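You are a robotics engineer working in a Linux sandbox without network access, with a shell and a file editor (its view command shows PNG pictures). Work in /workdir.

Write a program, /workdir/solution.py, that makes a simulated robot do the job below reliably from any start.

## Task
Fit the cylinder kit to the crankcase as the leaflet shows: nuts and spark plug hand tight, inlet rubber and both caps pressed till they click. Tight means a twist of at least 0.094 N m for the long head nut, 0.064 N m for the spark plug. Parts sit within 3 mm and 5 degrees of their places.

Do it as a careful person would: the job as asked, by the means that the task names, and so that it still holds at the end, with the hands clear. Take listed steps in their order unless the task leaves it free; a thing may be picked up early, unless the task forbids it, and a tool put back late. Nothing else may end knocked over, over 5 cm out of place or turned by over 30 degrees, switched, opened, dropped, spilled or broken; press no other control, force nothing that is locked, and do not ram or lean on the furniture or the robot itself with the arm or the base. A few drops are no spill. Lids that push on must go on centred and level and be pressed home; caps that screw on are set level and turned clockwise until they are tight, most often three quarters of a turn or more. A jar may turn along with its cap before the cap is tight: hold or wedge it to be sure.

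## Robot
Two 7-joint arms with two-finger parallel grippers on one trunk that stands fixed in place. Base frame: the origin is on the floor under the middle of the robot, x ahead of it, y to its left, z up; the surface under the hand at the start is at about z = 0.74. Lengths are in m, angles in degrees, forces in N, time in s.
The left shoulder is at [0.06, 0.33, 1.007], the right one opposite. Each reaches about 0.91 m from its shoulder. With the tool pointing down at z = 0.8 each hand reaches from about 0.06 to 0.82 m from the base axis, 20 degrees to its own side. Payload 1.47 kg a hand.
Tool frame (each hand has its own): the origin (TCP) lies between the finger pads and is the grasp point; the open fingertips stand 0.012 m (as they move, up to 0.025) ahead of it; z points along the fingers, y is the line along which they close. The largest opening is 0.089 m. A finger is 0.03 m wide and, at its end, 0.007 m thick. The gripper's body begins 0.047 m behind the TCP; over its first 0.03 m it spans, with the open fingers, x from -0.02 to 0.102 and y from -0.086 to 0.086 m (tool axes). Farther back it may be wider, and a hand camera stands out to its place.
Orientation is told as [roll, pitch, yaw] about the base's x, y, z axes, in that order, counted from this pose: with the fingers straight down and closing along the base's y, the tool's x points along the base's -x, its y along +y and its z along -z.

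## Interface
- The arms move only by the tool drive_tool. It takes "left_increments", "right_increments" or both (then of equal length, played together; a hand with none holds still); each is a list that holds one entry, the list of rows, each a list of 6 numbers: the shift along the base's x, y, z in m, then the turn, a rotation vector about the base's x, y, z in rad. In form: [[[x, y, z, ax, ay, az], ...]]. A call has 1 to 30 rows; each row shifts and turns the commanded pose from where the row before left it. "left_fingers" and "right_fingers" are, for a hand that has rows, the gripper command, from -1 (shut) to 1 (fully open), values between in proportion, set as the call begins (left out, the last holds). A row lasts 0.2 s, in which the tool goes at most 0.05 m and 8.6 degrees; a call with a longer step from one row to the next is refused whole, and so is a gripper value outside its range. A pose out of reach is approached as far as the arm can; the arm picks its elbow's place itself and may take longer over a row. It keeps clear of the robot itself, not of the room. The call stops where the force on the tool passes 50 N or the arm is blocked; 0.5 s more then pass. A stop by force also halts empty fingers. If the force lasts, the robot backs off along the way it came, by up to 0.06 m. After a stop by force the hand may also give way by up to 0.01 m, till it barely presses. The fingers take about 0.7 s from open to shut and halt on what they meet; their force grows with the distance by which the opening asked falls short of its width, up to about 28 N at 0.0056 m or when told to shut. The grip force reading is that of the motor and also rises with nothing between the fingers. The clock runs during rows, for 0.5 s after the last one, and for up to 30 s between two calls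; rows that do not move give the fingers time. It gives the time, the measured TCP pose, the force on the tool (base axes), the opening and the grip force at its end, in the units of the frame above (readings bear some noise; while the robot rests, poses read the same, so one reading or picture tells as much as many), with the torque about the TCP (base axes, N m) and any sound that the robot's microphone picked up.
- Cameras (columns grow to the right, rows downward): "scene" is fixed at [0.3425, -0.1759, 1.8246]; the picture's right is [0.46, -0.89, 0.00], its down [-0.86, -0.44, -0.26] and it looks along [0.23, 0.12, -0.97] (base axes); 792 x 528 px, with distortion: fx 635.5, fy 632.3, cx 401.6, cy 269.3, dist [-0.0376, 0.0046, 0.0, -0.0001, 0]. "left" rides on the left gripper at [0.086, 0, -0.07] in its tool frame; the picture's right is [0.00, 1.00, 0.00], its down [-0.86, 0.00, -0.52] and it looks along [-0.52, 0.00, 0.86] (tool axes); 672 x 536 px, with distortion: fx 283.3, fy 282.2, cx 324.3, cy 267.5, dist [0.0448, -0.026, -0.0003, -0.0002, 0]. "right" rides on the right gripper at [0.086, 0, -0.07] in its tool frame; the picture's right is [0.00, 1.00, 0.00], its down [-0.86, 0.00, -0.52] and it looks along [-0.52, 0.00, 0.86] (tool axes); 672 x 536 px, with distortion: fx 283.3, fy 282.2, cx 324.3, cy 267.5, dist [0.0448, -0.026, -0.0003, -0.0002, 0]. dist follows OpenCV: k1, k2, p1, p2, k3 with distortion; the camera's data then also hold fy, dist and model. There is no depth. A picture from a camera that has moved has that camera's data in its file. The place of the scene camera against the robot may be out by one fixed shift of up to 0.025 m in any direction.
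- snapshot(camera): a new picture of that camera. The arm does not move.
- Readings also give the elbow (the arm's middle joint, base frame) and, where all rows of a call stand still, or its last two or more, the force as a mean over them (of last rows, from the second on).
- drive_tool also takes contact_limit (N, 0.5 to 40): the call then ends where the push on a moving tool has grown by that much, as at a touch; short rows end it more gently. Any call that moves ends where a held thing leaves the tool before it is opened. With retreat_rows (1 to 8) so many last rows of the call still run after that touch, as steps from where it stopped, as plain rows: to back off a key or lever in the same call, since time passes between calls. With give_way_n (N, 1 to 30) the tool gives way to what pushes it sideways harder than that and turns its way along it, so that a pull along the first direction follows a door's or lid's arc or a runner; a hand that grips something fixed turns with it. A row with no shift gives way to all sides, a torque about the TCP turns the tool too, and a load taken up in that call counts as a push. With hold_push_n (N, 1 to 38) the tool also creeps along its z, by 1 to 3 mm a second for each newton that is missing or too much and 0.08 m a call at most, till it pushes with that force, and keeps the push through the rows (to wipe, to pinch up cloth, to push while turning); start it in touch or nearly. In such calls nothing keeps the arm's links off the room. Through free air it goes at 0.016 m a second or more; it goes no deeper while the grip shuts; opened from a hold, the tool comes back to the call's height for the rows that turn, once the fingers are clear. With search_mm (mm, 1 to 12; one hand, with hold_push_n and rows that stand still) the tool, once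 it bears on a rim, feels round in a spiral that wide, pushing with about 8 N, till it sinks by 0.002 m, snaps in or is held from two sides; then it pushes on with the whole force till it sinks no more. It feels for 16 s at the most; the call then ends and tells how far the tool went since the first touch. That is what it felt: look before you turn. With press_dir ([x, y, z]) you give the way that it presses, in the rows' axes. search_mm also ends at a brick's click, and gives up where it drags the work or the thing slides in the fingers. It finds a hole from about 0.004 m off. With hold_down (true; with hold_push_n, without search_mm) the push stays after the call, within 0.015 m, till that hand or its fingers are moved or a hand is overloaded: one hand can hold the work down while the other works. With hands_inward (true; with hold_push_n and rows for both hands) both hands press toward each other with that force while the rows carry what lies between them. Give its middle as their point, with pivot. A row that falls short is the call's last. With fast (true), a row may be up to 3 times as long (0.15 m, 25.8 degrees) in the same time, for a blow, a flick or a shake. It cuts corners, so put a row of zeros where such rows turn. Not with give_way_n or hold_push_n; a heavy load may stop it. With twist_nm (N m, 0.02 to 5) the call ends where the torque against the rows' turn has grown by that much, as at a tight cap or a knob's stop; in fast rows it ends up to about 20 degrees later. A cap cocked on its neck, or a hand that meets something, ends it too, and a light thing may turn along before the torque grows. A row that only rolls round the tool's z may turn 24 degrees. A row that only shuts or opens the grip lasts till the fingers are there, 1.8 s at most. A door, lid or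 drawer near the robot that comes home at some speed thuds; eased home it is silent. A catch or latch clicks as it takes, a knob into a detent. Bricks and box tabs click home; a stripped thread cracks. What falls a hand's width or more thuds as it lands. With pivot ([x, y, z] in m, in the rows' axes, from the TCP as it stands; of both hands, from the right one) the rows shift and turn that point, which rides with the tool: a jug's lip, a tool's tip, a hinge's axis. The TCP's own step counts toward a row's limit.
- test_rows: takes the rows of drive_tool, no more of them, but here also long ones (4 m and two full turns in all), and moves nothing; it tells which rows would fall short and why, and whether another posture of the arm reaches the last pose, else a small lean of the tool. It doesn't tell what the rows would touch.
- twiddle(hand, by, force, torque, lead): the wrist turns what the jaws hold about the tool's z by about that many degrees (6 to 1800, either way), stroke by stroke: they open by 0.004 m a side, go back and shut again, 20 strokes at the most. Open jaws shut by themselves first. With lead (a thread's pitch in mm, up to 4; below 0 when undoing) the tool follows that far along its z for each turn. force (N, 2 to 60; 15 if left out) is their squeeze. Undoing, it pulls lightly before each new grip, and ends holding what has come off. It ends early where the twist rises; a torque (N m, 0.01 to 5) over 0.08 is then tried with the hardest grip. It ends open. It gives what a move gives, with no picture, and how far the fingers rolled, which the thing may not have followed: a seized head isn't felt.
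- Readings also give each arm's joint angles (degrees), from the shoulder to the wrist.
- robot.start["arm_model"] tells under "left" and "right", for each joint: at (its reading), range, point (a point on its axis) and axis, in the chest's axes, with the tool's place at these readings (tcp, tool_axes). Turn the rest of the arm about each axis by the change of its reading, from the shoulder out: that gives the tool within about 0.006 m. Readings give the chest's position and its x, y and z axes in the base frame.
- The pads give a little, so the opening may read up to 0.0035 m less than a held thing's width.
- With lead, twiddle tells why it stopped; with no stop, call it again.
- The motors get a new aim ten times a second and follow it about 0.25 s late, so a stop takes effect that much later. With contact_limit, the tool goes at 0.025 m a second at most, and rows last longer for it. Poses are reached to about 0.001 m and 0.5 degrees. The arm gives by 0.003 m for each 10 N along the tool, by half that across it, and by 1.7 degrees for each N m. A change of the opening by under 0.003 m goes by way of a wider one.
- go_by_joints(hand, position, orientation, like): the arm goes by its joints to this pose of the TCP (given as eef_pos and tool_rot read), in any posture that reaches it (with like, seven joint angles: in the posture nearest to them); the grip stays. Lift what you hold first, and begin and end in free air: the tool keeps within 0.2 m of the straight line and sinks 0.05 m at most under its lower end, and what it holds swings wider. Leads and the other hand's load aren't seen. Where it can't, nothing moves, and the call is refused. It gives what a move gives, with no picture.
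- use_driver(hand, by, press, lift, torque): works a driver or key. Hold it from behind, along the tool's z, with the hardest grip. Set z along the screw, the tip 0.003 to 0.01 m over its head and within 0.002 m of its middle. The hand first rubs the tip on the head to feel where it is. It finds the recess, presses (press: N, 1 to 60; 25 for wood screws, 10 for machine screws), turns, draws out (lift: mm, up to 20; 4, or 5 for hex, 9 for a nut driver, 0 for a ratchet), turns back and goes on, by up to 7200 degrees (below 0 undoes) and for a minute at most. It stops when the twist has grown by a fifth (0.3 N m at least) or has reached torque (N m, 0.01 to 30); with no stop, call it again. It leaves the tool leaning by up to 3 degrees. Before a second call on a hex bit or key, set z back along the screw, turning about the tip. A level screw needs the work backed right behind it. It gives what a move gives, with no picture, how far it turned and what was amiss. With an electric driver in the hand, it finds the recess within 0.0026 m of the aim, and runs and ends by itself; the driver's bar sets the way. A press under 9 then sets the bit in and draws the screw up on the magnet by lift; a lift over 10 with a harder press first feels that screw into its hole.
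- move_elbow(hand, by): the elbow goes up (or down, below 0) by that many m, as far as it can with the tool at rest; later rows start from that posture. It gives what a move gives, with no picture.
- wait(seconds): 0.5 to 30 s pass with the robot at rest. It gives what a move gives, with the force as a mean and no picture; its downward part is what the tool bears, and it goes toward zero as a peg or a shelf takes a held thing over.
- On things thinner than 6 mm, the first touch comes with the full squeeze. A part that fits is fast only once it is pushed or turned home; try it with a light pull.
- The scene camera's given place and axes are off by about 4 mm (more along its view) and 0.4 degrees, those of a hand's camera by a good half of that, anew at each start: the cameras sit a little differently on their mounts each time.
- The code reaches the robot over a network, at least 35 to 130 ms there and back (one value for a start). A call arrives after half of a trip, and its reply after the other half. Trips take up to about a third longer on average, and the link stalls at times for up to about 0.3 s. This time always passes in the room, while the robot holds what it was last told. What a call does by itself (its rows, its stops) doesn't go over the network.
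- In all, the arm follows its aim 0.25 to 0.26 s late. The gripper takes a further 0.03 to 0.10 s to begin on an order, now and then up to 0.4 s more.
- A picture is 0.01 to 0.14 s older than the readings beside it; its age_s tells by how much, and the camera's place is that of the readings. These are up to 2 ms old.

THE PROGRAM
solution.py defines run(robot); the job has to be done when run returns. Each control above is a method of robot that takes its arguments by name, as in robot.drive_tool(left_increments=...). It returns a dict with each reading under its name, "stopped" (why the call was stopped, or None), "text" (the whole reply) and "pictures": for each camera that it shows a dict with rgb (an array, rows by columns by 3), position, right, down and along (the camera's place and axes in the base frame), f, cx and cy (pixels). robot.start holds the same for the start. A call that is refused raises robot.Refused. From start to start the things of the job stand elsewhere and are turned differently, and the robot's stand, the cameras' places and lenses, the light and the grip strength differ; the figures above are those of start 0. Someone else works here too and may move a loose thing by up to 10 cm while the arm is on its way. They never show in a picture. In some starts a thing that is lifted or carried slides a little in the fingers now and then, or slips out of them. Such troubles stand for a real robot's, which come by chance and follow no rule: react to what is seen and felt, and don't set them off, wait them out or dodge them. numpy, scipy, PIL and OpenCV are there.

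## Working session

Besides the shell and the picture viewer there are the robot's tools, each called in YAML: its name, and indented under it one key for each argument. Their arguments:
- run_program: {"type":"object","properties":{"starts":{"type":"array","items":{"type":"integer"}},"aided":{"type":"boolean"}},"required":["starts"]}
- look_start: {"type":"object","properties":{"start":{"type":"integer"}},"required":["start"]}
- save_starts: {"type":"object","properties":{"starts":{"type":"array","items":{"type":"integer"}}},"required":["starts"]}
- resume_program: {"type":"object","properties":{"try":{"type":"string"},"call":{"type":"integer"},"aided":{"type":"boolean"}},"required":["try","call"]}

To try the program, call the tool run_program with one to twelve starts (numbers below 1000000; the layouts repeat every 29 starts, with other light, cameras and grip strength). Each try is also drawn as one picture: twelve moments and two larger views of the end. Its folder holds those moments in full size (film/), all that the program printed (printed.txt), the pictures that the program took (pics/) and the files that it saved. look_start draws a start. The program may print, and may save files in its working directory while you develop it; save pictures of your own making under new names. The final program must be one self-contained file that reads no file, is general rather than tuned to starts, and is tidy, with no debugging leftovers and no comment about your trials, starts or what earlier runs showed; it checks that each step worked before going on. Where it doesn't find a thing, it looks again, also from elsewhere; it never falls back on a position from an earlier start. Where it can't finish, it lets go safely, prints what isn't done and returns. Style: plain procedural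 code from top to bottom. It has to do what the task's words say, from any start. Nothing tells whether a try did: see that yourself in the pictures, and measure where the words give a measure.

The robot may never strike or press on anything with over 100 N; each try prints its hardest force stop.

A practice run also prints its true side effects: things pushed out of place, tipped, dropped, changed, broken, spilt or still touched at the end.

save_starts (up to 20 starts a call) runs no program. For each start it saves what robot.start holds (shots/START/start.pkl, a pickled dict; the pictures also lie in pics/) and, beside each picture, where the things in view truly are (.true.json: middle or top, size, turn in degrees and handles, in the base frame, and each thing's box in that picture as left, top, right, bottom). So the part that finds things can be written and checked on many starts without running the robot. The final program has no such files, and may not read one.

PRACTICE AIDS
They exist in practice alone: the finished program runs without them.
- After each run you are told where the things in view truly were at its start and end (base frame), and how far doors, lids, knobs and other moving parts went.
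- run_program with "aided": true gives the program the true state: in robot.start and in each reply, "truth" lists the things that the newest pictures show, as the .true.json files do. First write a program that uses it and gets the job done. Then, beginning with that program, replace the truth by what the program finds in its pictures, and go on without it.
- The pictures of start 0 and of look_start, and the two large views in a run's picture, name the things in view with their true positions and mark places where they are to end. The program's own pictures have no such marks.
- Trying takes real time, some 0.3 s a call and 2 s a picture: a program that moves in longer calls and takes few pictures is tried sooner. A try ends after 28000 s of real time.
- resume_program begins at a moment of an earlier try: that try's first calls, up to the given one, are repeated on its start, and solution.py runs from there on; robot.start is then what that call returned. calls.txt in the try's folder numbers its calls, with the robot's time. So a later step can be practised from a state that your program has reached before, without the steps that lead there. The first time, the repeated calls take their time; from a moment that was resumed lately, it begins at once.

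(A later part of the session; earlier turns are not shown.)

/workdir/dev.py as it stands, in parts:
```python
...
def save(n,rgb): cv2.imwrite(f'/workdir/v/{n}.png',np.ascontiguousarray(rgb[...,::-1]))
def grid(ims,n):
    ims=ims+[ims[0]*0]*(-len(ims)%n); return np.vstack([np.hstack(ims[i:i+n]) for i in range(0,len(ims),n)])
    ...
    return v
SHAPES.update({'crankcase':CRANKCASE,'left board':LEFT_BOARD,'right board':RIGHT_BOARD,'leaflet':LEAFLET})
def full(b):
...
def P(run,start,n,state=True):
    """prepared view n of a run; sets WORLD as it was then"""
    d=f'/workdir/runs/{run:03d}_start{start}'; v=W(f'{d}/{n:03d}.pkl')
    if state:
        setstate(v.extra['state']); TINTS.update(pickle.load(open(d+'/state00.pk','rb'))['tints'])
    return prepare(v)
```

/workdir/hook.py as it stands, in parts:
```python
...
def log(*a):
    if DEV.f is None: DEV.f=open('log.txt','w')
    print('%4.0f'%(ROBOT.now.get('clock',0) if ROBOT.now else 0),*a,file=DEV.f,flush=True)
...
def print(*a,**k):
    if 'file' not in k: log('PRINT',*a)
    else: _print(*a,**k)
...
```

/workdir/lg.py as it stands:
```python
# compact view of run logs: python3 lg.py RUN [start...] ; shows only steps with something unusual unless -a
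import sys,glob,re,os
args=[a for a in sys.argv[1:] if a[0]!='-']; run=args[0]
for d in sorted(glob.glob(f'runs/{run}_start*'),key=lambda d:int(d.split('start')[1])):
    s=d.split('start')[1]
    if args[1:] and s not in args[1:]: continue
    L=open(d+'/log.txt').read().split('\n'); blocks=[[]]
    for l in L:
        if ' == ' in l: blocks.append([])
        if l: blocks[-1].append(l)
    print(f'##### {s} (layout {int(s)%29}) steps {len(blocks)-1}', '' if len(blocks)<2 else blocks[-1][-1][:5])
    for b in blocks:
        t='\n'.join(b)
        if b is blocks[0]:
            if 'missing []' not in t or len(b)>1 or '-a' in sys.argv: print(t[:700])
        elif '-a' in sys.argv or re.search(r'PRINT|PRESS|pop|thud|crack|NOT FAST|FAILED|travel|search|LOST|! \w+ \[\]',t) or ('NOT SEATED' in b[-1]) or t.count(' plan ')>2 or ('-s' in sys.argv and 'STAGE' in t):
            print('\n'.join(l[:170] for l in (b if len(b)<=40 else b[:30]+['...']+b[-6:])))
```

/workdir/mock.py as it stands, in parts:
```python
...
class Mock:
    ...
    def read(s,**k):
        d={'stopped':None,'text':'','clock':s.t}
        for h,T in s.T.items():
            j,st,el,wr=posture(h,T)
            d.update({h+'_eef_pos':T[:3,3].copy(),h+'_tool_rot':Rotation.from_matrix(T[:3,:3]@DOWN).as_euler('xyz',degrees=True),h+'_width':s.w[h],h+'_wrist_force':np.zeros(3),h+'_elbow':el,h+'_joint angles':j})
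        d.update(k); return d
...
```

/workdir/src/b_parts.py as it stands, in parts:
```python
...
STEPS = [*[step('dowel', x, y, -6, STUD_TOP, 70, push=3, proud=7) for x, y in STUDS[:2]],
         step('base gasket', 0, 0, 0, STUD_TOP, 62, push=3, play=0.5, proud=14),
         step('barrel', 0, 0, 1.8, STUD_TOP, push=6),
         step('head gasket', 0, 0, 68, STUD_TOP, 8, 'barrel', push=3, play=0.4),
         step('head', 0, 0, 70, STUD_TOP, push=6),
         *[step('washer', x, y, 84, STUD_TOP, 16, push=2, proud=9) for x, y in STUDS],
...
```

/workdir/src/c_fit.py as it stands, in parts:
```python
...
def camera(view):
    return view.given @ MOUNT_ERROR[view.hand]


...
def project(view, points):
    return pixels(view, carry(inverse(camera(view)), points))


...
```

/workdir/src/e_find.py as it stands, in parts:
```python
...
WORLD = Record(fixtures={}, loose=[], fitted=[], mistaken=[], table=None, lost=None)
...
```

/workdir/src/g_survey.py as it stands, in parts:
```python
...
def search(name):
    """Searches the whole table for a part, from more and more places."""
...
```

```bash
cd /workdir; python3 lg.py 037 | cut -c1-150; tail -n 2 runs/037_*/printed.txt
```

```text
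##### 105 (layout 18) steps 19 1842 
1142 == 13 nut call 488
1158   look nut r #105 was 0.35 now 0.47 [ 360.3 -349.3  746.5] y-86 t90.0 moved [ 0.8  1.2 -0.9] 
1158   plan r hold (0, 0) cost 15.6 tilt 0>0 STAGE [588.  -82.7 746.5] y34 t90.0
1175   take #106 still 0.44 w 15.3 shift [-0.  -0.1  0.1] off [ 0.4 -0.1 -0.1]
1189    lower 8 STOP [ 148.7  -42.5 -170.9] F [-0.1  0.4  0.3]
1211   look nut r #109 was 1.00 now 0.41 [587.7 -82.7 746.5] y35 t90.0 moved [-0.7  0.2 -0.2] 
1211   plan r hold (270, 0) cost 14.4 tilt 0>0 STAGE [645.1  32.8 746.5] y170 t90.0
1230   take #110 still 0.36 w 26.8 shift [ 0.2 -0.3 -0. ] off [ 0.3  0.4 -0.2]
1243    lower 8  [ 205.7   73.5 -171.4] F [-0.4 -0.5  2.5]
1264   look nut l #113 was 1.00 now 0.41 [645.4  33.5 746.9] y170 t90.0 moved [0.1 0.4 0.7] 
1264   plan l hold (0, 45) cost 9.2 tilt 45>45 STAGE [408.  230.  748.8] y-45 t0.0
1283   take #114 still 0.44 w 14.7 shift [-0.5  0.  -0.4] off [0.1 0.4 0.2]
1301    lower 8 STOP [ -31.3  270.3 -167.8] F [ 0.7 -0.1  0.2]
1312   look nut l #117 was 1.00 now 0.40 [407.7 229.4 749. ] y13 t0.0 moved [-0.7 -0.5 -0.7] 
1312   plan l hold 0 cost 0.0 tilt 0>0 rise 0
1323   take #118 still 0.39 w 13.1 shift [ 0.1 -0.   0. ] off [-0.2 -0.2  0.1]
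1334    lower 6 STOP [-0.6  0.2  6.1] F [-0.1  0.7  1. ]
1393    twiddle 1050.0 7  z 127.2
1467    twiddle 1042.0 8 the twist at the wrist rose to the torque asked for z 123.7
1470   sight #120 n1 0.37 [-0.3  0.1 -0.1] tilt 0.8 ok
1478   sight #122 n3 0.46 [-0.3  0.2  0.4] tilt 0.3 ok
##### 112 (layout 25) steps 19 2104 
1201 == 13 nut call 522
1215   look nut r #107 was 0.37 now 0.46 [ 487.7 -219.3  749. ] y25 t0.0 moved [-0.3 -0.3 -1.3] 
1215   plan r hold 0 cost 0.1 tilt 0>0 rise 0
1230   take #108 still 0.41 w 13.0 shift [0.1 0.  0. ] off [-0.2  0.1  0.2]
1235    ! go_by_joints ['heard: thud'] stopped (right hand): the held thing left the tool; the commanded pose is now the measured one
1235    travel right [538. 120. 977.] miss [-10.   38.5 -30.4   0.3  -0.1  17.1] elbow off 2 [40. 36.  1. 60. -0. 84. 12.] [40. 36.  0. 60. -0. 85. 11
1235 PRINT nut: the part slipped from the fingers; trying again
1235    not holding: w 6.3 grip 0.3
1235    not holding: w 6.3 grip 0.3
1235    not holding: w 6.3 grip 0.3
1243   search near views 109 112 missing []
1257   look nut l #114 was 0.53 now 0.44 [552.2 -90.  750.4] y22 t0.0 moved [-1.1 -0.8  0.1] 
1257   plan l hold 0 cost 0.0 tilt 0>0 rise 0
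1274    bob 4 [ 1.2  0.4 -0.2] [-0.3  0.5  0.5]
1277   take #115 still 0.48 w 13.2 shift [ 0.4  0.5 -1. ] off [-0.4 -0.3  0. ]
1289    lower 6 STOP [-0.2  0.2  5.9] F [-0.3 -0.3 -1. ]
1358    twiddle 1230.0 8  z 127.4
1421    twiddle 852.0 7 the twist at the wrist rose to the torque asked for z 124.6
1424   sight #117 n1 0.48 [ 0.  -0.1  0.8] tilt 1.3 ok
1424 == 14 spark plug call 589
1462   look k plug r #121 was 0.17 LOST
1476   search near views 122 125 missing []
1497   look k plug r #129 was 0.33 now 0.34 [ 578.1 -271.9  753.7] y10 t97.6 moved [-0.2 -0.   0.1] 
1497   plan r hold (180, -45) cost 7.8 tilt 45>53 STAGE [632.  34. 740.] y135 t0.0
1520   take #130 still 0.60 w 12.3 shift [-0.2 -0.  -0.3] off [-0.5  0.9  0.1]
1536    lower 8 STOP [  94.6  -85.4 -177.2] F [0.  0.1 0.4]
1553   look k plug l #133 was 1.00 now 0.50 [632.3  34.1 740.5] y139 t0.0 moved [0.1 0.1 0.1] 
1553   plan l hold 1 cost 0.0 tilt 0>0 rise 0
1565   take #134 still 0.43 w 12.0 shift [-0.  0.  0.] off [ 0.5 -0.6 -0.2]
1574    lower 6  [-0.8  0.7  7.5] F [ 1.2 -0.9  0.3]
1575    lower 1  [-0.5  1.1  6.3] F [-0.6 -2.4 -0.9]
1634    twiddle 1040.0 7  z 147.1
1678    twiddle 501.0 5 the twist at the wrist rose to the torque asked for z 144.7
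1682   sight #136 n1 0.32 [ 0.  -0.2 -0.2] tilt 1.5 ok
1688   sight #138 n3 0.42 [-0.6 -0.5 -0.6] tilt 0.9 ok
1849 == 17 inlet rubber call 775
1861   look rubber l #154 was 0.58 now 0.56 [583.5 502.3 748. ] y106 t6.4 moved [-1.2  0.2 -0. ] 
1861   plan l hold 12 cost 0.8 tilt 11>15 rise 0
1874   take #155 still 0.59 w 28.8 shift [ 0.3  0.2 -0.1] off [ 0.9 -0.2 -0.1]
1880   load #156 SLID [ 2.8 -0.1 11.2  0.1] w 28.8
1886    lower 6 STOP [0.7 0.3 6.5] F [-0.1  0.3  0.4]
1888    bear 6 dz -0.4 [ 0.9 -0.3  6.1] F [-1.2  0.9  6.8] clicks 1
1895    lower 7 STOP [ 0.2 -0.7  6.6] F [ 0.3 -0.3  0.2]
1898    bear 6 dz -0.2 [ 0.4 -0.7  6.4] F [-1.6  1.1  5.5] clicks 1
1904    lower 6 STOP [0.5 0.2 6.3] F [ 0.1 -0.7  0.3]
1907    bear 6 dz -0.3 [0.2 0.  6. ] F [-2.6 -0.4  4.7] clicks 1
1923    feel [3.6 0.7 2. ] F [-0.5  1.6  5. ] 
1926    bear 6 dz -0.3 [2.8 0.7 1.7] F [-0.6  0.7  6. ] clicks 1
1928    bear 9 dz -0.3 [2.5 0.5 1.4] F [-1.  -0.6  9.1] clicks 1
1930    bear 12 dz -3.9 [ 0.2 -0.  -2.5] F [-0.9  0.5 11.3] clicks 1
1932    bear 14 dz -5.6 [ 0.4  0.2 -8. ] F [ 0.4  1.3 10.8] clicks 1
1936   NOT FAST
1936   sight #159 n1 0.39 [0.1 0.2 4.6] tilt 4.9 NOT SEATED
1944   sight #161 n3 0.33 [0.3 0.3 3.5] tilt 2.4 NOT SEATED
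1954   sight #163 n5 0.34 [0.4 0.3 3.3] tilt 1.8 NOT SEATED
1967   look rubber l #165 was 0.34 now 0.60 [434.4 142.9 829.2] y-180 t10.6 moved [1.6 0.6 1.1] 
1967   plan l hold 1 cost 27.3 tilt 11>0 STAGE [564.  -78.  755.7] y15 t0.0
1985   take #166 still 0.50 w 27.8 shift [ 0.1 -1.   0.5] off [-0.   0.2 -0.2]
1997    lower 8 STOP [ 132.  -218.5  -68.9] F [-1.   0.7 -0.1]
2012   look rubber r #169 was 1.00 now 0.62 [564.3 -77.  756.2] y15 t0.0 moved [-0.2 -0.1  0.3] 
2012   plan r hold 12 cost 0.8 tilt 15>15 rise 0
2025   take #170 still 0.50 w 28.8 shift [-0.  -0.2 -0.3] off [-0.3 -0.1 -0.1]
2038    lower 6  [ 0.3 -0.1  2.5] F [-0.4 -0.8 -0.3]
2040    ! drive_tool ['heard: snap'] stopped in row 6 (right hand): the force on the tool changed by as much as was asked; the commanded pose now l
2040    lower 5 STOP [-0.4 -0.7  0.9] F [-1.8 -2.  -0.2]
2044   sight #172 n1 0.68 [ 0.4 -0.8  0.6] tilt 0.4 ok
2044 == 18 inlet cap call 895
2053   look et cap r #174 was 0.81 now 0.47 [ 581.7 -146.4  749.1] y-6 t0.0 moved [-0.2  0.3 -0.2] 
2053   plan r hold 0 cost 0.7 tilt 0>0 rise 0
2056   take #175 still 0.10 w 41.8
2056 PRINT inlet cap: the inlet cap is no longer where it was; trying again
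2069   look et cap l #177 was 0.47 now 0.72 [ 581.6 -146.8  750.2] y-6 t0.0 moved [-0.1 -0.4  1.1] 
2069   plan l hold 1 cost 1.5 tilt 15>15 rise 0
2082   take #178 still 0.73 w 34.5 shift [ 0.2  0.3 -0.7] off [-0.5  0.7  0.1]
2093    lower 6  [-0.3 -0.3  5.7] F [0.4 0.7 0.2]
2094    lower 8 STOP [-0.4 -0.7  1.3] F [0.7 1.1 0.1]
2097    bear 6 dz -0.2 [-0.2 -0.7  1.1] F [-1.1  1.3  6.3] clicks 2
2099    bear 9 dz -0.1 [-0.2 -0.7  1. ] F [-0.9  0.9 10.1] clicks 2
2101    ! drive_tool ['heard: snap'] 
2101    bear 12 dz -1.3 [-0.6 -0.4 -0.3] F [-1.2 -0.4 12.3] clicks 3
2104   sight #180 n1 0.59 [-0.2  0.   0.4] tilt 0.9 ok
##### 127 (layout 11) steps 19 1817 
1694 == 17 inlet rubber call 675
1705   look rubber l #129 was 0.52 now 0.51 [556.3 427.  746.8] y90 t0.0 moved [-0.5 -0.3 -0.1] 
1705   plan l hold 12 cost 0.8 tilt 15>15 rise 0
1709   take #130 still 0.00 w 37.4
1709 PRINT inlet rubber: the inlet rubber is no longer where it was; trying again
1726   look rubber l #134 was 0.51 now 0.55 [497.1 405.5 746.8] y76 t0.0 moved [-59.2 -21.6  -0. ] 
1741   look rubber l #136 was 0.55 now 0.53 [496.7 405.6 746.8] y76 t0.0 moved [-0.4  0.1 -0. ] 
1741   plan l hold 12 cost 1.8 tilt 15>15 rise 0
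1754   take #137 still 0.52 w 28.8 shift [ 0.4 -0.1  0. ] off [ 0.3 -0.1 -0. ]
1766    lower 6 STOP [-0.4 -2.   5. ] F [1.3 0.4 0.4]
1768    ! drive_tool ['heard: snap'] 
1768    bear 6 dz -4.1 [ 0.4 -0.9  0.9] F [-1.5  2.5  6. ] clicks 2
1772   sight #139 n1 0.49 [0.1 0.  0.1] tilt 0.7 ok
##### 128 (layout 12) steps 19 1964 
 101 == 0 dowel call 69
 140   look dowel l #22 was 0.61 now 0.65 [490.6 292.4 749. ] y-2 t0.0 moved [-0.1  0.3 -0.8] 
 140   plan l hold 0 cost 1.7 tilt 0>0 rise 24
 151    bob 1 [ 1.  -0.3  0.4] [-0.1  0.7 -0. ]
 155   take #23 still 0.51 w 8.4 shift [ 0. -0.  0.] off [-0.5 -0.1  0.1]
 168    lower 6  [ 0.  -0.2 95.3] F [0.7 0.7 0.3]
 173    lower 53  [ 0.2 -0.4 43.3] F [-0.5  0.8  0.7]
 178    lower 19  [-0.  -0.4 23.6] F [0.2 1.2 0.3]
 181   sight #25 n1 0.00 [0.  0.  5.8] tilt 0.3 NOT SEATED
 191   sight #27 n3 0.36 [-0.1  0.2  2.3] tilt 0.6 NOT SEATED
 204   sight #29 n5 0.42 [-0.2  0.1  2.1] tilt 0.5 NOT SEATED
 924 == 12 nut call 446
 948   look nut r #92 was 0.31 now 0.30 [ 498.5 -357.   746.5] y-0 t90.0 moved [-2.3 -9.1 -9.8] 
 948   plan r hold (0, 55) cost 9.0 tilt 55>35 STAGE [492. 126. 740.] y30 t0.0
 965   take #93 still 0.00 w 22.6
 965 PRINT nut: the nut is no longer where it was; trying again
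 991   look nut r #97 was 0.30 now 0.38 [ 435.7 -408.4  746.5] y12 t90.0 moved [-59.4 -51.2  -0. ] 
1013   look nut r #101 was 0.38 now 0.32 [ 435.9 -408.2  746.5] y11 t90.0 moved [0.1 0.2 0. ] 
1013   plan r hold (180, -45) cost 9.9 tilt 45>45 STAGE [676. -78. 740.] y135 t0.0
1039   take #102 still 0.41 w 14.8 shift [-0. -0.  0.] off [-0.6  0.4 -0.2]
1047   load #103 SLID [ 4.2 -0.1  1.5 11.9] w 14.8
1053    lower 8 STOP [ 100.2 -115.2 -174.9] F [ 0.8 -0.1 -0.6]
1086   look nut r #107 was 1.00 now 0.48 [677.7 -82.2 740. ] y133 t0.0 moved [ 0.5 -4.6 -2.5] 
1086   plan r hold 0 cost 0.3 tilt 0>0 rise 0
1102   take #108 still 0.49 w 13.2 shift [ 0.  -0.1  0. ] off [-0.   0.7 -0.2]
1112    lower 6 STOP [0.2 0.4 5.7] F [-2.3 -1.5  1.2]
1172    twiddle 1070.0 7  z 127.8
1246    twiddle 1032.0 8 the twist at the wrist rose to the torque asked for z 125.6
1249   sight #110 n1 0.35 [-0.1  0.   0.3] tilt 1.9 ok
1256   sight #112 n3 0.33 [0.1 0.  0.6] tilt 1.3 ok
1256 == 13 nut call 549
1281   look nut r #116 was 0.30 now 0.37 [ 454.6 -335.1  746.5] y-88 t90.0 moved [ 0.1  1.9 -0.7] 
1281   plan r hold (0, 0) cost 15.4 tilt 0>0 STAGE [682.7 -66.  746.5] y-28 t90.0
1300   take #117 still 0.41 w 15.1 shift [-0.1 -0.   0.1] off [ 0.2 -0.6  0.1]
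1315    lower 8  [ 150.7  -93.3 -170.8] F [ 0.2 -0.4  2.5]
1342   look nut r #122 was 1.00 now 0.30 [683.  -65.9 746.5] y-29 t90.0 moved [ 0.1  0.1 -0.1] 
1342   plan r hold (0, 55) cost 8.5 tilt 55>35 STAGE [ 532. -162.  749.] y135 t0.0
1362    bob 3 [-0.3 -0.4 -0.9] [ 0.7  0.3 -0.1]
1366   take #123 still 0.47 w 14.6 shift [-0.  -0.1  0. ] off [ 0.3  0.6 -0.2]
1380    lower 8 STOP [   0.8 -190.1 -168. ] F [ 0.2 -0.2  0.7]
1396   look nut r #126 was 1.00 now 0.45 [ 532.6 -163.   749. ] y9 t0.0 moved [-0.4 -0.2 -0.4] 
1396   plan r hold 0 cost 0.0 tilt 0>0 rise 0
1410   take #127 still 0.40 w 13.2 shift [-0.1  0.2  0.5] off [-0.   0.6 -0.1]
1420    lower 6 STOP [0.6 0.  6.4] F [ 2.6  2.  -0.5]
1479    twiddle 1060.0 7  z 128.9
1553    twiddle 1031.0 8 the twist at the wrist rose to the torque asked for z 126.5
1556   sight #129 n1 0.43 [-0.1 -0.  -0.6] tilt 2.0 ok
==> runs/037_start105/printed.txt <==

==> runs/037_start112/printed.txt <==

==> runs/037_start127/printed.txt <==

==> runs/037_start128/printed.txt <==
```

```bash
cd /workdir; awk '/== 6 /{f=1} /== 13 /{exit} f{print}' runs/037_start112/log.txt | cut -c1-150; ls runs/037_start112 | grep -v pkl; for s in 127 105 128; do echo $s; awk '/== 6 /{f=1} /== 10 /{exit} f{print}' runs/037_start$s/log.txt | grep -E "sight|plan|SLID" | cut -c1-100; done; cat v1.py
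```

```text
 419 == 6 washer call 262
 428   look washer r #54 was 0.71 now 0.84 [ 462.3 -134.3  757.2] y-0 t0.0 moved [-0.1 -0.   0.2] 
 428   plan r hold 0 cost 2.3 tilt 30>30 rise 8
 441   take #55 still 0.37 w 14.9 shift [-0.   0.  -0.1] off [-0.  -0.2 -0.1]
 454    lower 4 STOP [1.5 1.6 9.6] F [-0.2 -0.3 -0.4]
 466    feel [ 0.3 -1.2  8.4] F [ 0.2 -0.5  0.7]  it sank and bears again, or is held fro
 470   sight #57 n1 0.12 [ 0.  -0.   0.3] tilt 0.1 NOT SEATED
 476   sight #59 n3 0.17 [-0.2 -0.   6.2] tilt 0.4 NOT SEATED
 484   sight #61 n5 0.21 [ 0.4 -0.5 -1.3] tilt 0.3 ok
 484 == 7 washer call 305
 492   look washer r #63 was 0.70 now 0.84 [ 459.7 -176.1  757.2] y-4 t0.0 moved [0.  0.1 0.1] 
 492   plan r hold 0 cost 2.4 tilt 30>30 rise 8
 506   take #64 still 0.41 w 14.9 shift [0.  0.  0.1] off [-0.2 -0.2  0. ]
 517    lower 3  [ 0.4 -0.2  8.7] F [ 0.5 -0.5 -0.5]
 518    lower 1  [ 0.3 -0.2  8.7] F [-0.4  0.2 -0.3]
 521   sight #66 n1 0.14 [-0.  -0.1  0. ] tilt 0.4 NOT SEATED
 534   sight #68 n3 0.59 [0.2 0.1 0.2] tilt 0.1 ok
 534 == 8 washer call 341
 548   look washer l #70 was 0.57 now 0.50 [465.1 -92.4 757.9] y-4 t0.0 moved [0.  0.2 0.9] 
 548   plan l hold 0 cost 2.3 tilt 30>30 rise 8
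 559   take #71 still 0.36 w 14.8 shift [ 0.1  0.2 -0.3] off [-0.1  0.5 -0. ]
 572    lower 5  [ 0.6 -0.   6.3] F [ 0.4 -0.1  2.1]
 575   sight #73 n1 0.28 [ 0.  -0.1  1.9] tilt 0.6 ok
 582   sight #75 n3 0.55 [ 0.1  0.2 -0.2] tilt 0.7 ok
 582 == 9 washer call 376
 590   look washer l #77 was 0.43 now 0.73 [468.2 -50.4 757.5] y-4 t0.0 moved [0.1 0.2 0.5] 
 590   plan l hold 0 cost 2.3 tilt 30>30 rise 8
 600    bob 1 [-0.8  0.4  0.5] [-0.1 -0.6  0.3]
 603   take #78 still 0.45 w 14.6 shift [ 0.   0.  -0.1] off [ 0.1 -0.4 -0.2]
 612    lower 3  [0.1 0.  8.3] F [-0.3  0.8  1. ]
 614   sight #80 n1 0.13 [-0.  -0.   0.2] tilt 0.1 NOT SEATED
 622   sight #82 n3 0.68 [-0.4 -0.2  0.2] tilt 0.8 ok
 622 == 10 nut call 408
 636   look nut r #84 was 0.50 now 0.49 [429.1  29.9 740. ] y3 t0.0 moved [ 0.3 -0.2 -0.1] 
 636   plan r hold 0 cost 0.0 tilt 0>0 rise 0
 644    bob 1 [ 0.6 -1.  -0.1] [-0.1  0.3 -0.4]
 647   take #85 still 0.34 w 13.2 shift [-0.2  0.1  0. ] off [-0.2  0.4 -0.1]
 656    lower 6 STOP [0.6 0.7 6.5] F [-1.  -0.2  0. ]
 715    twiddle 1070.0 7  z 128.3
 782    twiddle 1070.0 7  z 124.6
 835    twiddle 646.0 6 the twist at the wrist rose to the torque asked for z 123.0
 838   sight #87 n1 0.35 [-0.  -0.2  0.1] tilt 0.7 ok
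 845   sight #89 n3 0.32 [-0.3 -0.3 -1.5] tilt 1.3 ok
 845 == 11 nut call 445
 866   look nut l #93 was 0.39 now 0.43 [589.3 -68.  749. ] y46 t0.0 moved [ 0.  -0.3 -0.1] 
 866   plan l hold 0 cost 0.0 tilt 0>0 rise 0
 877    bob 2 [-0.8 -0.6 -0.9] [ 0.2  0.  -0.5]
 880   take #94 still 0.25 w 13.2 shift [-0.   0.1 -0. ] off [0.5 0.4 0. ]
 889    lower 6 STOP [0.3 0.1 5.7] F [-0.1 -1.1  0.6]
 948    twiddle 1060.0 7  z 127.6
1020    twiddle 1005.0 8 the twist at the wrist rose to the torque asked for z 123.8
1023   sight #96 n1 0.38 [ 0.2  0.2 -0.2] tilt 0.7 ok
1031   sight #98 n3 0.41 [0.5 0.1 0. ] tilt 0.9 ok
1031 == 12 nut call 490
1040   look nut r #100 was 0.41 now 0.47 [ 509.6 -326.6  740. ] y21 t0.0 moved [-0.3 -0.2 -0.1] 
1040   plan r hold 0 cost 0.2 tilt 0>0 rise 0
1052    bob 1 [0.7 0.  0.8] [-0.   0.7  0. ]
1055   take #101 still 0.53 w 13.4 shift [ 0.  -0.1  0. ] off [-0.7 -0.  -0.1]
1067    lower 6 STOP [0.4 0.  6.2] F [-0.8  0.   0.5]
1125    twiddle 1060.0 7  z 127.7
1198    twiddle 1031.0 8 the twist at the wrist rose to the torque asked for z 123.3
1201   sight #103 n1 0.41 [ 0.  -0.  -0.3] tilt 2.1 ok
calls.txt
film
film.png
last.txt
log.txt
pics
printed.txt
solution.py
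state00.pk
state01.pk
state02.pk
state03.pk
state04.pk
state05.pk
state06.pk
state07.pk
state08.pk
state09.pk
state10.pk
state11.pk
state12.pk
state13.pk
state14.pk
state15.pk
state16.pk
state17.pk
state18.pk
127
 454   plan r hold 0 cost 2.3 tilt 30>30 rise 8
 489   sight #59 n1 0.14 [0.  0.  8.8] tilt 2.4 NOT SEATED
 495   sight #61 n3 0.60 [ 0.2  0.4 -0. ] tilt 0.5 ok
 502   plan r hold 0 cost 2.3 tilt 30>30 rise 8
 535   sight #66 n1 0.27 [ 0.1 -0.   0.1] tilt 0.4 ok
 542   sight #68 n3 0.65 [-0.  -0.4  0.3] tilt 0.3 ok
 549   plan r hold 0 cost 2.3 tilt 30>30 rise 8
 579   sight #73 n1 0.20 [-0. -0.  0.] tilt 0.0 ok
 586   sight #75 n3 0.68 [ 0.1 -0.2  0.4] tilt 0.4 ok
 594   plan r hold 0 cost 2.3 tilt 30>30 rise 8
 626   sight #80 n1 0.19 [0.2 0.  0.1] tilt 0.1 ok
 630   sight #82 n3 0.54 [0.1 0.1 0.2] tilt 0.4 ok
105
 434   plan r hold 0 cost 2.3 tilt 30>30 rise 8
 464   sight #57 n1 0.15 [ 0.  -0.   8.4] tilt 0.4 NOT SEATED
 473   sight #59 n3 0.65 [0.5 0.6 0.8] tilt 1.0 ok
 480   plan r hold 0 cost 2.3 tilt 30>30 rise 8
 508   sight #64 n1 0.26 [0.1 0.  0.3] tilt 0.6 ok
 517   sight #66 n3 0.64 [0.2 0.2 1.1] tilt 1.1 ok
 526   plan r hold 0 cost 2.3 tilt 30>30 rise 8
 550   sight #71 n1 0.26 [-0.1  0.  -0.4] tilt 0.5 ok
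 559   sight #73 n3 0.54 [-0.  -0.1  0.7] tilt 0.6 ok
 564   plan r hold 0 cost 2.3 tilt 30>30 rise 8
 593   sight #78 n1 0.22 [ 0.1 -0.   1.5] tilt 0.3 ok
 603   sight #80 n3 0.61 [-0.1 -0.2  0.2] tilt 0.9 ok
128
 449   plan r hold 1 cost 2.3 tilt 30>30 rise 8
 476   sight #61 n1 0.41 [ 0.3 -0.2  2.4] tilt 0.3 NOT SEATED
 484   sight #63 n3 0.44 [ 0.1 -0.   0.2] tilt 0.7 ok
 490   plan r hold 1 cost 2.3 tilt 30>30 rise 8
 518   sight #68 n1 0.53 [ 0.  -0.2  0.9] tilt 0.1 ok
 525   plan r hold 1 cost 2.3 tilt 30>30 rise 8
 543   load #72 SLID [0.7 0.  0.3 5.3] w 14.1
 552   sight #73 n1 0.45 [-0.  -0.3  0.8] tilt 0.4 ok
 558   plan r hold 1 cost 2.3 tilt 30>30 rise 8
 588   sight #78 n1 0.44 [-0.2  0.1  0.9] tilt 0.2 ok
# python3 v1.py run start views... : whole pictures with the world model drawn in
from dev import *
def whole(v,scale=1,gain=1.3,items=None):
    im=np.clip(255*(v.rgb/255)**(1/gain),0,255).astype(np.uint8)[::-1,::-1].copy(); h,w=im.shape[:2]
    for it in items or everything():
        e=it.shape.edges[visible_edges(it.shape,it.T,v,most=1500)]
        for p in project(v,carry(it.T,e[:,:3])) if len(e) else []:
            im[int(h-1-p[1]+.5),int(w-1-p[0]+.5)]=(255,0,255) if it.name in WORLD.fixtures else (0,255,255)
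    cv2.putText(im,v.name,(5,15),0,0.5,(255,255,0),1)
    return cv2.resize(im,None,fx=scale,fy=scale,interpolation=cv2.INTER_AREA)
if __name__=='__main__':
    run,start=map(int,sys.argv[1:3]); ns=list(map(int,sys.argv[3:])); vs=[P(run,start,n) for n in ns]
    if ns[-1]<17: setstate(pickle.load(open(f'runs/{run:03d}_start{start}/state00.pk','rb')))
    save('a',grid([whole(v,1 if len(vs)<5 else .7) for v in vs],2 if len(vs)<5 else 3))
```

View /workdir/runs/037_start112/film.png

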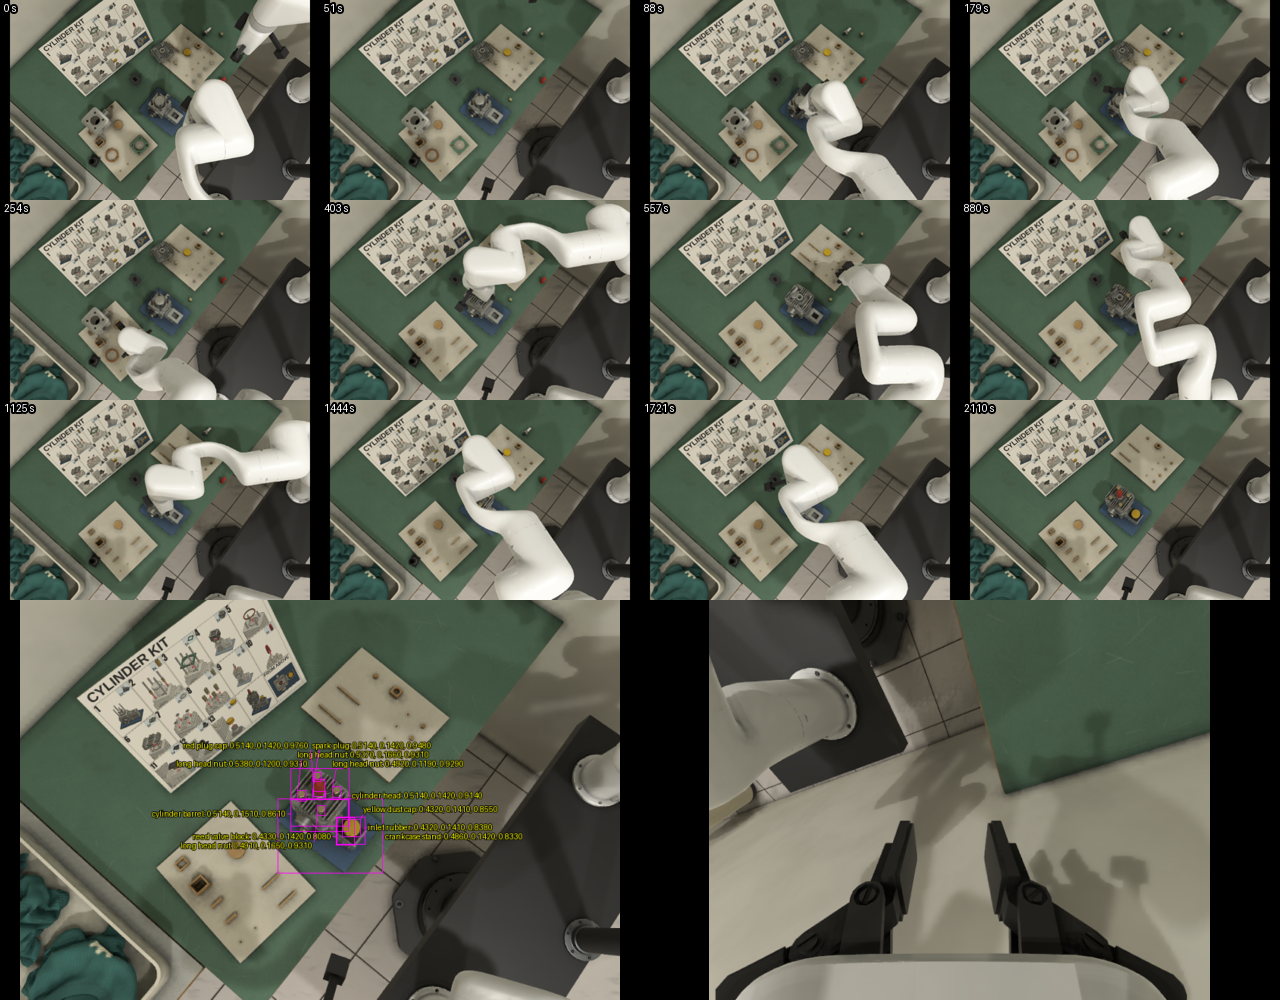

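```bash
cd /workdir; export OMP_NUM_THREADS=1 OPENBLAS_NUM_THREADS=1; sed -n 1,80p dev.py | cut -c1-220; cat > h1.py <<'E'
from dev import *
run,start=map(int,sys.argv[1:3]); k=int(sys.argv[3]); ims=[]
for n in map(int,sys.argv[4:]):
    v=P(run,start,n); p=(WORLD.fixtures['crankcase'].T@STEPS[k].seat)[:3,3]; uv=project(v,p)
    r=int(0.035/np.linalg.norm(p-camera(v)[:3,3])*283)
    im=np.clip(255*(v.rgb/255)**(1/1.5),0,255).astype(np.uint8)
    c=cv2.getRectSubPix(im,(2*r,2*r),tuple(map(float,uv)))[::-1,::-1]; c=cv2.resize(c,(400,400),interpolation=cv2.INTER_CUBIC).copy()
    cv2.putText(c,str(n),(5,15),0,0.5,(255,255,0),1); ims.append(c)
save('a',grid(ims,4))
E
python3 h1.py 37 112 6 55 56 57 58 59 60 61 68
```

```text
# development helpers: exec the src pieces into this namespace
import glob,pickle,os,time,sys
for _f in sorted(glob.glob('/workdir/src/[a-y]_*.py')): exec(compile(open(_f).read(),_f,'exec'))
SHAPES={k:v.shape for k,v in KINDS.items()}
np.set_printoptions(precision=4,suppress=True,linewidth=200)
def V(f,hand=None):
    pic,r=pickle.load(open(f,'rb')); h=hand or r.get('hand') or ('left' if 'sl' in f else 'right')
    v=make_view(pic,h); v.r=r; v.pic_given=v.given; v.given=pose(r[h+'_eef_pos'],Rotation.from_euler('xyz',r[h+'_tool_rot'],degrees=True).as_matrix()@np.diag([-1,1,-1.]))@CAMERA_MOUNT; v.name=f.split('/')[-1][:-4]
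    v.gripper=gripper_shape(v.given@inverse(CAMERA_MOUNT),r[h+'_width'])
    return v
def save(n,rgb): cv2.imwrite(f'/workdir/v/{n}.png',np.ascontiguousarray(rgb[...,::-1]))
def grid(ims,n):
    ims=ims+[ims[0]*0]*(-len(ims)%n); return np.vstack([np.hstack(ims[i:i+n]) for i in range(0,len(ims),n)])
def overlay(v,items,c,size,out=400,screens=(),gain=1.0,flip=True,label=''):
    c=np.array(c,float); u,w=project(v,c); half=size/2*v.focal[0]/carry(inverse(camera(v)),c)[2]; z=out/2/half
    A=np.float32([[-z,0,z*(u+half)],[0,-z,z*(w+half)]])
    im=cv2.warpAffine(np.clip(255*(v.rgb/255)**(1/gain),0,255).astype(np.uint8),A,(out,out),flags=cv2.INTER_CUBIC)
    for sh,T in items:
        e=sh.edges[visible_edges(sh,T,v,screens,most=3000)]
        if not len(e): continue
        _,_,off,m=match_edges(v,e,T,1.0)
        uv=project(v,carry(T,e[:,:3]))@A[:,:2].T+A[:,2]
        for p,k in zip(uv,m): cv2.circle(im,tuple(np.round(p*4).astype(int)),3,(0,255,255) if k>0.4 else (255,0,255),-1,cv2.LINE_AA,2)
    cv2.putText(im,getattr(v,'name','')+label,(5,15),0,0.5,(255,255,0),1); return im
def measure(build,par,free,T,views,slack,spreads=(3,2,2,1.5,1.5,1,1,1,1),calibrate=False,screens=(),prior=3.0):
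    """joint fit of pose, named sizes and (optionally) mount errors"""
    par=dict(par); p0=dict(par); start=T; hands=sorted({v.hand for v in views}) if calibrate else []
    n=6+len(free)+6*len(hands)
    sig=np.r_[np.array(slack)*np.repeat([MM,np.radians(1)],3),[prior]*len(free),([3*MM]*3+[np.radians(.4)]*3)*len(hands)]
    for sp in spreads:
        sh=build(Record(**par)); D=[(build(Record(**{**par,k:par[k]+1e-5})).edges[:,:3]-sh.edges[:,:3])/1e-5 for k in free]
        H=np.diag(sig**-2.); g=-H@np.concatenate([difference(T,start),[par[k]-p0[k] for k in free]]+[difference(MOUNT_ERROR[h],np.eye(4)) for h in hands]); ms=[];os_=[]
        for v in views:
            rows=visible_edges(sh,T,v,screens,most=1500); e=sh.edges[rows]
            if not len(e): continue
            pts,nm,off,m=match_edges(v,e,T,sp); pull=nm*v.focal/pts[:,2:]; pull=np.c_[pull,-dot(pull,pts[:,:2])/pts[:,2]]
            w=pull@camera(v)[:3,:3].T; J=np.zeros((len(e),n)); J[:,:3]=w; J[:,3:6]=np.cross(e[:,:3]@T[:3,:3].T,w)
            for i,d in enumerate(D): J[:,6+i]=dot(d[rows]@T[:3,:3].T,w)
            if hands:
                i=6+len(free)+6*hands.index(v.hand); J[:,i:i+6]=np.c_[-pull,-np.cross(pts,pull)]
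            W=J.T*m/(2+sp**2); H+=W@J; g+=W@off; ms.append(m); os_.append(off)
        s=np.linalg.solve(H,g); T=nudged(T,s[:6])
        for i,k in enumerate(free): par[k]+=s[6+i]
        for i,h in enumerate(hands): MOUNT_ERROR[h]=nudged(MOUNT_ERROR[h],s[6+len(free)+6*i:][:6])
    sd=np.sqrt(np.diag(np.linalg.inv(H))); m=np.concatenate(ms); o=np.concatenate(os_)
    print('score %.3f rms %.3f'%(m.mean(),np.sqrt((m*o*o).sum()/m.sum())),show(T),' '.join(f'{k}={par[k]:.2f}'+(f'(±{sd[6+i]:.1f})' if sd[6+i]>0.15 else '') for i,k in enumerate(free)))
    for h in hands: print(h,'mount',difference(MOUNT_ERROR[h],np.eye(4))*np.repeat([1000,57.3],3))
    return par,T
def show(T): return 'pos %s yaw %.1f tilt %.1f'%(np.round(T[:3,3]*1000,1),heading(T[:3,0]),angle(T[:3,2],Z))
def W(f):
    """view saved by hook.py"""
    d=pickle.load(open(f,'rb')); rgb=cv2.imdecode(d['png'],1)
    v=make_view(dict(rgb=rgb,right=X,down=Y,along=Z,position=0*X,f=d['focal'][0],fy=d['focal'][1],cx=d['centre'][0],cy=d['centre'][1],dist=d['dist']),d['hand'])
    v.given=d['given']; v.tool=v.given@inverse(CAMERA_MOUNT); v.gripper=gripper_shape(v.tool,d['width']); v.name=f.split('/')[-1][:-4]; v.mount=d['mount']; v.tag=d.get('tag'); v.extra=d
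    return v
SHAPES.update({'crankcase':CRANKCASE,'left board':LEFT_BOARD,'right board':RIGHT_BOARD,'leaflet':LEAFLET})
def full(b):
    t=thing(b.name,SHAPES[b.name],b.T,b.score); t.on_crankcase=b.on_crankcase; return t
def setstate(s):
    WORLD.fixtures={k:full(v) for k,v in s['fixtures'].items()}; WORLD.loose=list(map(full,s['loose'])); WORLD.fitted=list(map(full,s['fitted'])); WORLD.table=s['table']
    MOUNT_ERROR.update(s['mount']); CRANKCASE_SEEN.update(s['seen']); TINTS.update(s.get('tints',{}))
def P(run,start,n,state=True):
    """prepared view n of a run; sets WORLD as it was then"""
    d=f'/workdir/runs/{run:03d}_start{start}'; v=W(f'{d}/{n:03d}.pkl')
    if state:
        setstate(v.extra['state']); TINTS.update(pickle.load(open(d+'/state00.pk','rb'))['tints'])
    return prepare(v)
```

View /workdir/v/a.png

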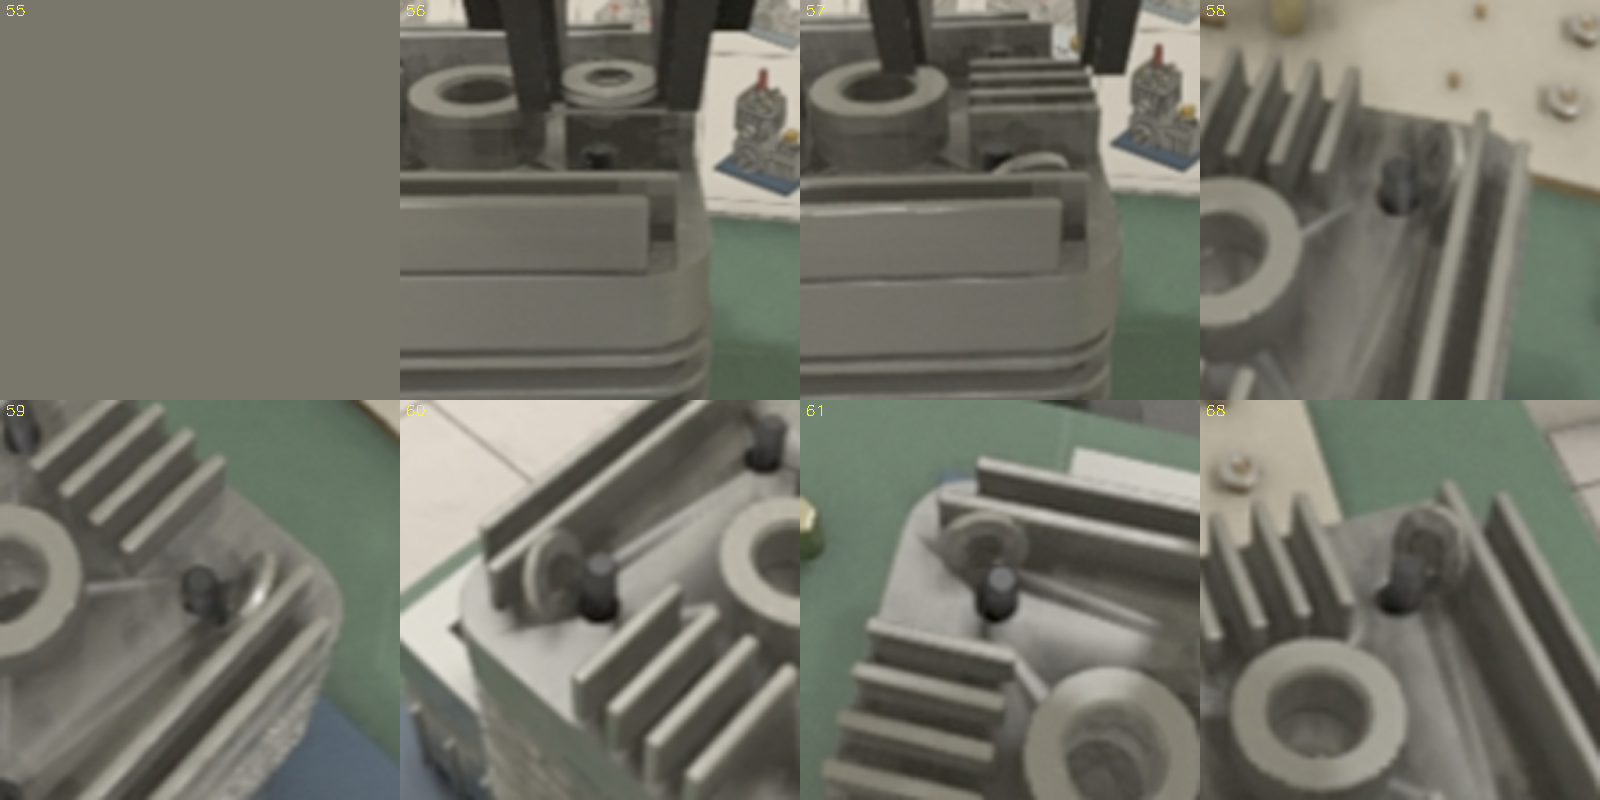

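```bash
cd /workdir; cat > h2.py <<'E'
import glob,re,collections,numpy as np
S=collections.defaultdict(list)
for f in sorted(glob.glob('runs/03[1-7]_*/log.txt')+glob.glob('runs/027_*/log.txt')):
    t=open(f).read()
    for b in re.split(r'\n(?= *\d+ == )',t)[1:]:
        name=re.match(r' *\d+ == \d+ (.*) call',b)[1]; sg=re.findall(r'sight #(\d+) n(\d) (-?[\d.]+) (\[.*\]) tilt ([\d.]+) (.*)',b)
        if sg and 'FAILED' not in b: S[name].append((float(sg[-1][2]),f[5:8]+'/'+f.split('start')[1][:-8],sg[-1][1],sg[-1][5][:2]))
        if name=='washer':
            lo=[re.sub(r' +',' ',l)[5:].split(' F ')[0] for l in b.split('\n') if re.search(r'lower|feel|SLID',l)]
            if sg and ('STOP' in b or 'feel' in b or 'SLID' in b or sg[-1][5]!='ok' or float(sg[-1][2])<.4): print(f[5:8],f.split('start')[1][:-8],';'.join(lo[-4:]),'=>',*sg[-1][1:])
for k,v in S.items(): print(k,len(v),sorted(v)[:6])
E
python3 h2.py | cut -c1-260; grep -h -E "lower" runs/03[457]*/log.txt | python3 -c "
import sys,re,numpy as np
a=np.array([[float(x) for x in re.search(r'\[(.*?)\]',l)[1].split()] for l in sys.stdin if ' F ' in l]); a=a[np.abs(a[:,:2]).max(1)<4]; r=np.hypot(a[:,0],a[:,1]); print(len(a),a[:,:2].std(0),np.percentile(r,[50,75,90,95,99]))"
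```

```text
027 100 lower 5 STOP [0.5 0.3 8.9];feel [ 0. -0.6 3.9] => 3 0.48 [ 0.1 -0.3 -1.5] 0.6 ok
027 100 lower 4 STOP [0.5 1.1 8.9];feel [-0.6 -0.5 4.3] => 3 0.68 [ 0.2  0.  -1.8] 0.6 ok
027 101 load #75 SLID [ -0.7 0. 1.9 -11.5] w 14.2;lower 8 STOP [ -72. -214.9 -158.5];load #79 SLID [ 0.2 0. -2. -6.5] w 13.8;lower 4 STOP [-0.2 0.6 9.4] => 3 0.63 [0.3 0.2 0.4] 0.6 ok
027 102 lower 5 STOP [-0.8 0.1 8.8];feel [-1.2 0.8 7. ] => 3 0.53 [-0.2  0.1  0.4] 0.1 ok
027 102 lower 5 STOP [-1.1 0.7 10.5];feel [ 0.3 -0.1 7.3] => 3 0.61 [-0.2 -0.5 -0.7] 0.5 ok
027 102 lower 4 STOP [0.1 0.7 9.5];feel [0.5 0.1 6.6] => 3 0.61 [-0.1 -0.2 -0.6] 0.6 ok
027 103 lower 4 STOP  => 3 0.28 [ 0.1  0.4 -1.8] 0.5 ok
031 108 lower 5 STOP [0.2 0.3 8.8] => 3 0.69 [ 0.2 -0.1  0.4] 0.8 ok
031 108 lower 2 STOP [ 1.4 0.7 10.1];feel [-0.4 -1.1 7.1] => 3 0.47 [-0.3 -0.2  0.5] 1.1 ok
031 108 lower 3 STOP [0.2 0.9 9.9];feel [-1.6 -0.6 8.5] => 3 0.70 [-0.3 -0.2  0.4] 0.2 ok
031 121 lower 5 STOP [0.7 0.6 9.6];feel [-0.8 -0.2 5.6] => 3 0.62 [-0.3 -0.2  0.8] 0.6 ok
031 121 lower 4 STOP [-0.2 -1. 9.3];feel [-0.6 -0. 4.6] => 3 0.62 [-0.2  0.   0.4] 0.6 ok
031 122 lower 4 STOP [0.1 0.1 9. ] => 3 0.70 [-0.5  0.6  0.3] 1.0 ok
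034 110 lower 4 STOP [ 1.1 -0.5 9.4] => 3 0.55 [-0.   0.2  0.9] 0.8 ok
034 110 load #137 SLID [ 0. 0. -1. 4.] w 14.0;lower 3 [-0.7 0.4 8.7] => 3 0.52 [-0.4 -0.1 -1.4] 0.4 ok
034 115 load #77 SLID [-0.2 -0. -1.2 3.5] w 14.1;lower 4 [ 0.5 -0.3 7.8] => 3 0.63 [ 0.  -0.4 -0.6] 0.4 ok
035 109 load #65 SLID [-0.3 0. -1.4 3.5] w 14.0;lower 3 STOP [-0.2 -0.1 11.1];feel [-1.1 1.3 6.5] => 3 0.63 [0.1 0.4 0.9] 0.5 ok
035 111 lower 4 STOP [ 1. -0.2 8.7] => 5 0.42 [0.8 0.2 8.6] 4.5 NOT SEATED
035 164 lower 4 STOP [ 0.1 -0.3 8.5] => 3 0.64 [0.2 0.1 0.5] 0.4 ok
037 105 lower 4 STOP [0.2 0.2 9.3] => 3 0.64 [0.2 0.2 1.1] 1.1 ok
037 105 lower 3 STOP [ 0.1 -0.4 9.1] => 3 0.54 [-0.  -0.1  0.7] 0.6 ok
037 112 lower 4 STOP [1.5 1.6 9.6];feel [ 0.3 -1.2 8.4] => 5 0.21 [ 0.4 -0.5 -1.3] 0.3 ok
037 127 lower 3 STOP [0.6 0.6 8.6] => 3 0.54 [0.1 0.1 0.2] 0.4 ok
037 128 load #72 SLID [0.7 0. 0.3 5.3] w 14.1;lower 4 [-0.7 0.7 9.6];lower 2 [-0.7 0.5 7.7] => 1 0.45 [-0.  -0.3  0.8] 0.4 ok
dowel 46 [(0.27, '027/101', '3', 'ok'), (0.33, '034/135', '3', 'ok'), (0.35, '027/101', '3', 'ok'), (0.36, '034/119', '3', 'ok'), (0.36, '035/109', '3', 'ok'), (0.36, '035/164', '3', 'ok')]
barrel 23 [(0.41, '033/180', '1', 'ok'), (0.47, '033/151', '1', 'ok'), (0.59, '034/119', '1', 'ok'), (0.6, '031/122', '3', 'ok'), (0.62, '037/112', '1', 'ok'), (0.63, '027/101', '1', 'ok')]
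head gasket 19 [(0.47, '031/118', '1', 'ok'), (0.5, '037/127', '1', 'ok'), (0.51, '034/119', '1', 'ok'), (0.54, '037/112', '1', 'ok'), (0.56, '034/110', '1', 'ok'), (0.58, '034/135', '1', 'ok')]
head 20 [(0.45, '031/108', '1', 'ok'), (0.47, '034/110', '1', 'ok'), (0.47, '035/139', '1', 'ok'), (0.48, '027/100', '3', 'ok'), (0.48, '034/135', '1', 'ok'), (0.49, '031/118', '1', 'ok')]
washer 78 [(0.21, '037/112', '5', 'ok'), (0.28, '027/103', '3', 'ok'), (0.42, '031/118', '3', 'ok'), (0.42, '034/115', '3', 'ok'), (0.42, '034/119', '3', 'ok'), (0.42, '034/135', '3', 'ok')]
nut 78 [(0.32, '037/112', '3', 'ok'), (0.33, '037/128', '3', 'ok'), (0.34, '031/118', '3', 'ok'), (0.35, '034/110', '3', 'ok'), (0.35, '034/119', '3', 'ok'), (0.35, '035/164', '3', 'ok')]
spark plug 19 [(0.33, '034/119', '3', 'ok'), (0.34, '031/118', '3', 'ok'), (0.39, '027/101', '3', 'ok'), (0.41, '031/108', '3', 'ok'), (0.42, '031/121', '1', 'ok'), (0.42, '034/135', '3', 'ok')]
plug cap 19 [(0.43, '037/127', '1', 'ok'), (0.46, '034/119', '1', 'ok'), (0.54, '027/103', '1', 'ok'), (0.57, '031/108', '1', 'ok'), (0.58, '027/101', '1', 'ok'), (0.58, '034/135', '3', 'ok')]
reed block 31 [(0.52, '035/164', '1', 'ok'), (0.56, '027/103', '1', 'ok'), (0.56, '031/118', '1', 'ok'), (0.57, '031/121', '1', 'ok'), (0.57, '037/105', '1', 'ok'), (0.6, '031/108', '1', 'ok')]
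inlet rubber 27 [(0.45, '032/118', '1', 'ok'), (0.45, '036/126', '1', 'ok'), (0.46, '032/101', '1', 'ok'), (0.47, '027/101', '1', 'ok'), (0.47, '031/122', '1', 'ok'), (0.49, '033/180', '1', 'ok')]
inlet cap 22 [(0.51, '031/118', '1', 'ok'), (0.54, '027/101', '1', 'ok'), (0.57, '033/180', '1', 'ok'), (0.58, '033/151', '1', 'ok'), (0.58, '036/150', '1', 'ok'), (0.59, '037/112', '1', 'ok')]
base gasket 20 [(0.4, '033/151', '5', 'NO'), (0.53, '037/128', '1', 'ok'), (0.59, '027/101', '1', 'ok'), (0.6, '034/119', '1', 'ok'), (0.62, '034/135', '1', 'ok'), (0.62, '037/127', '1', 'ok')]
537 [0.49153504 0.49900275] [0.50990195 0.8        1.06301458 1.24014463 2.1200795 ]
```

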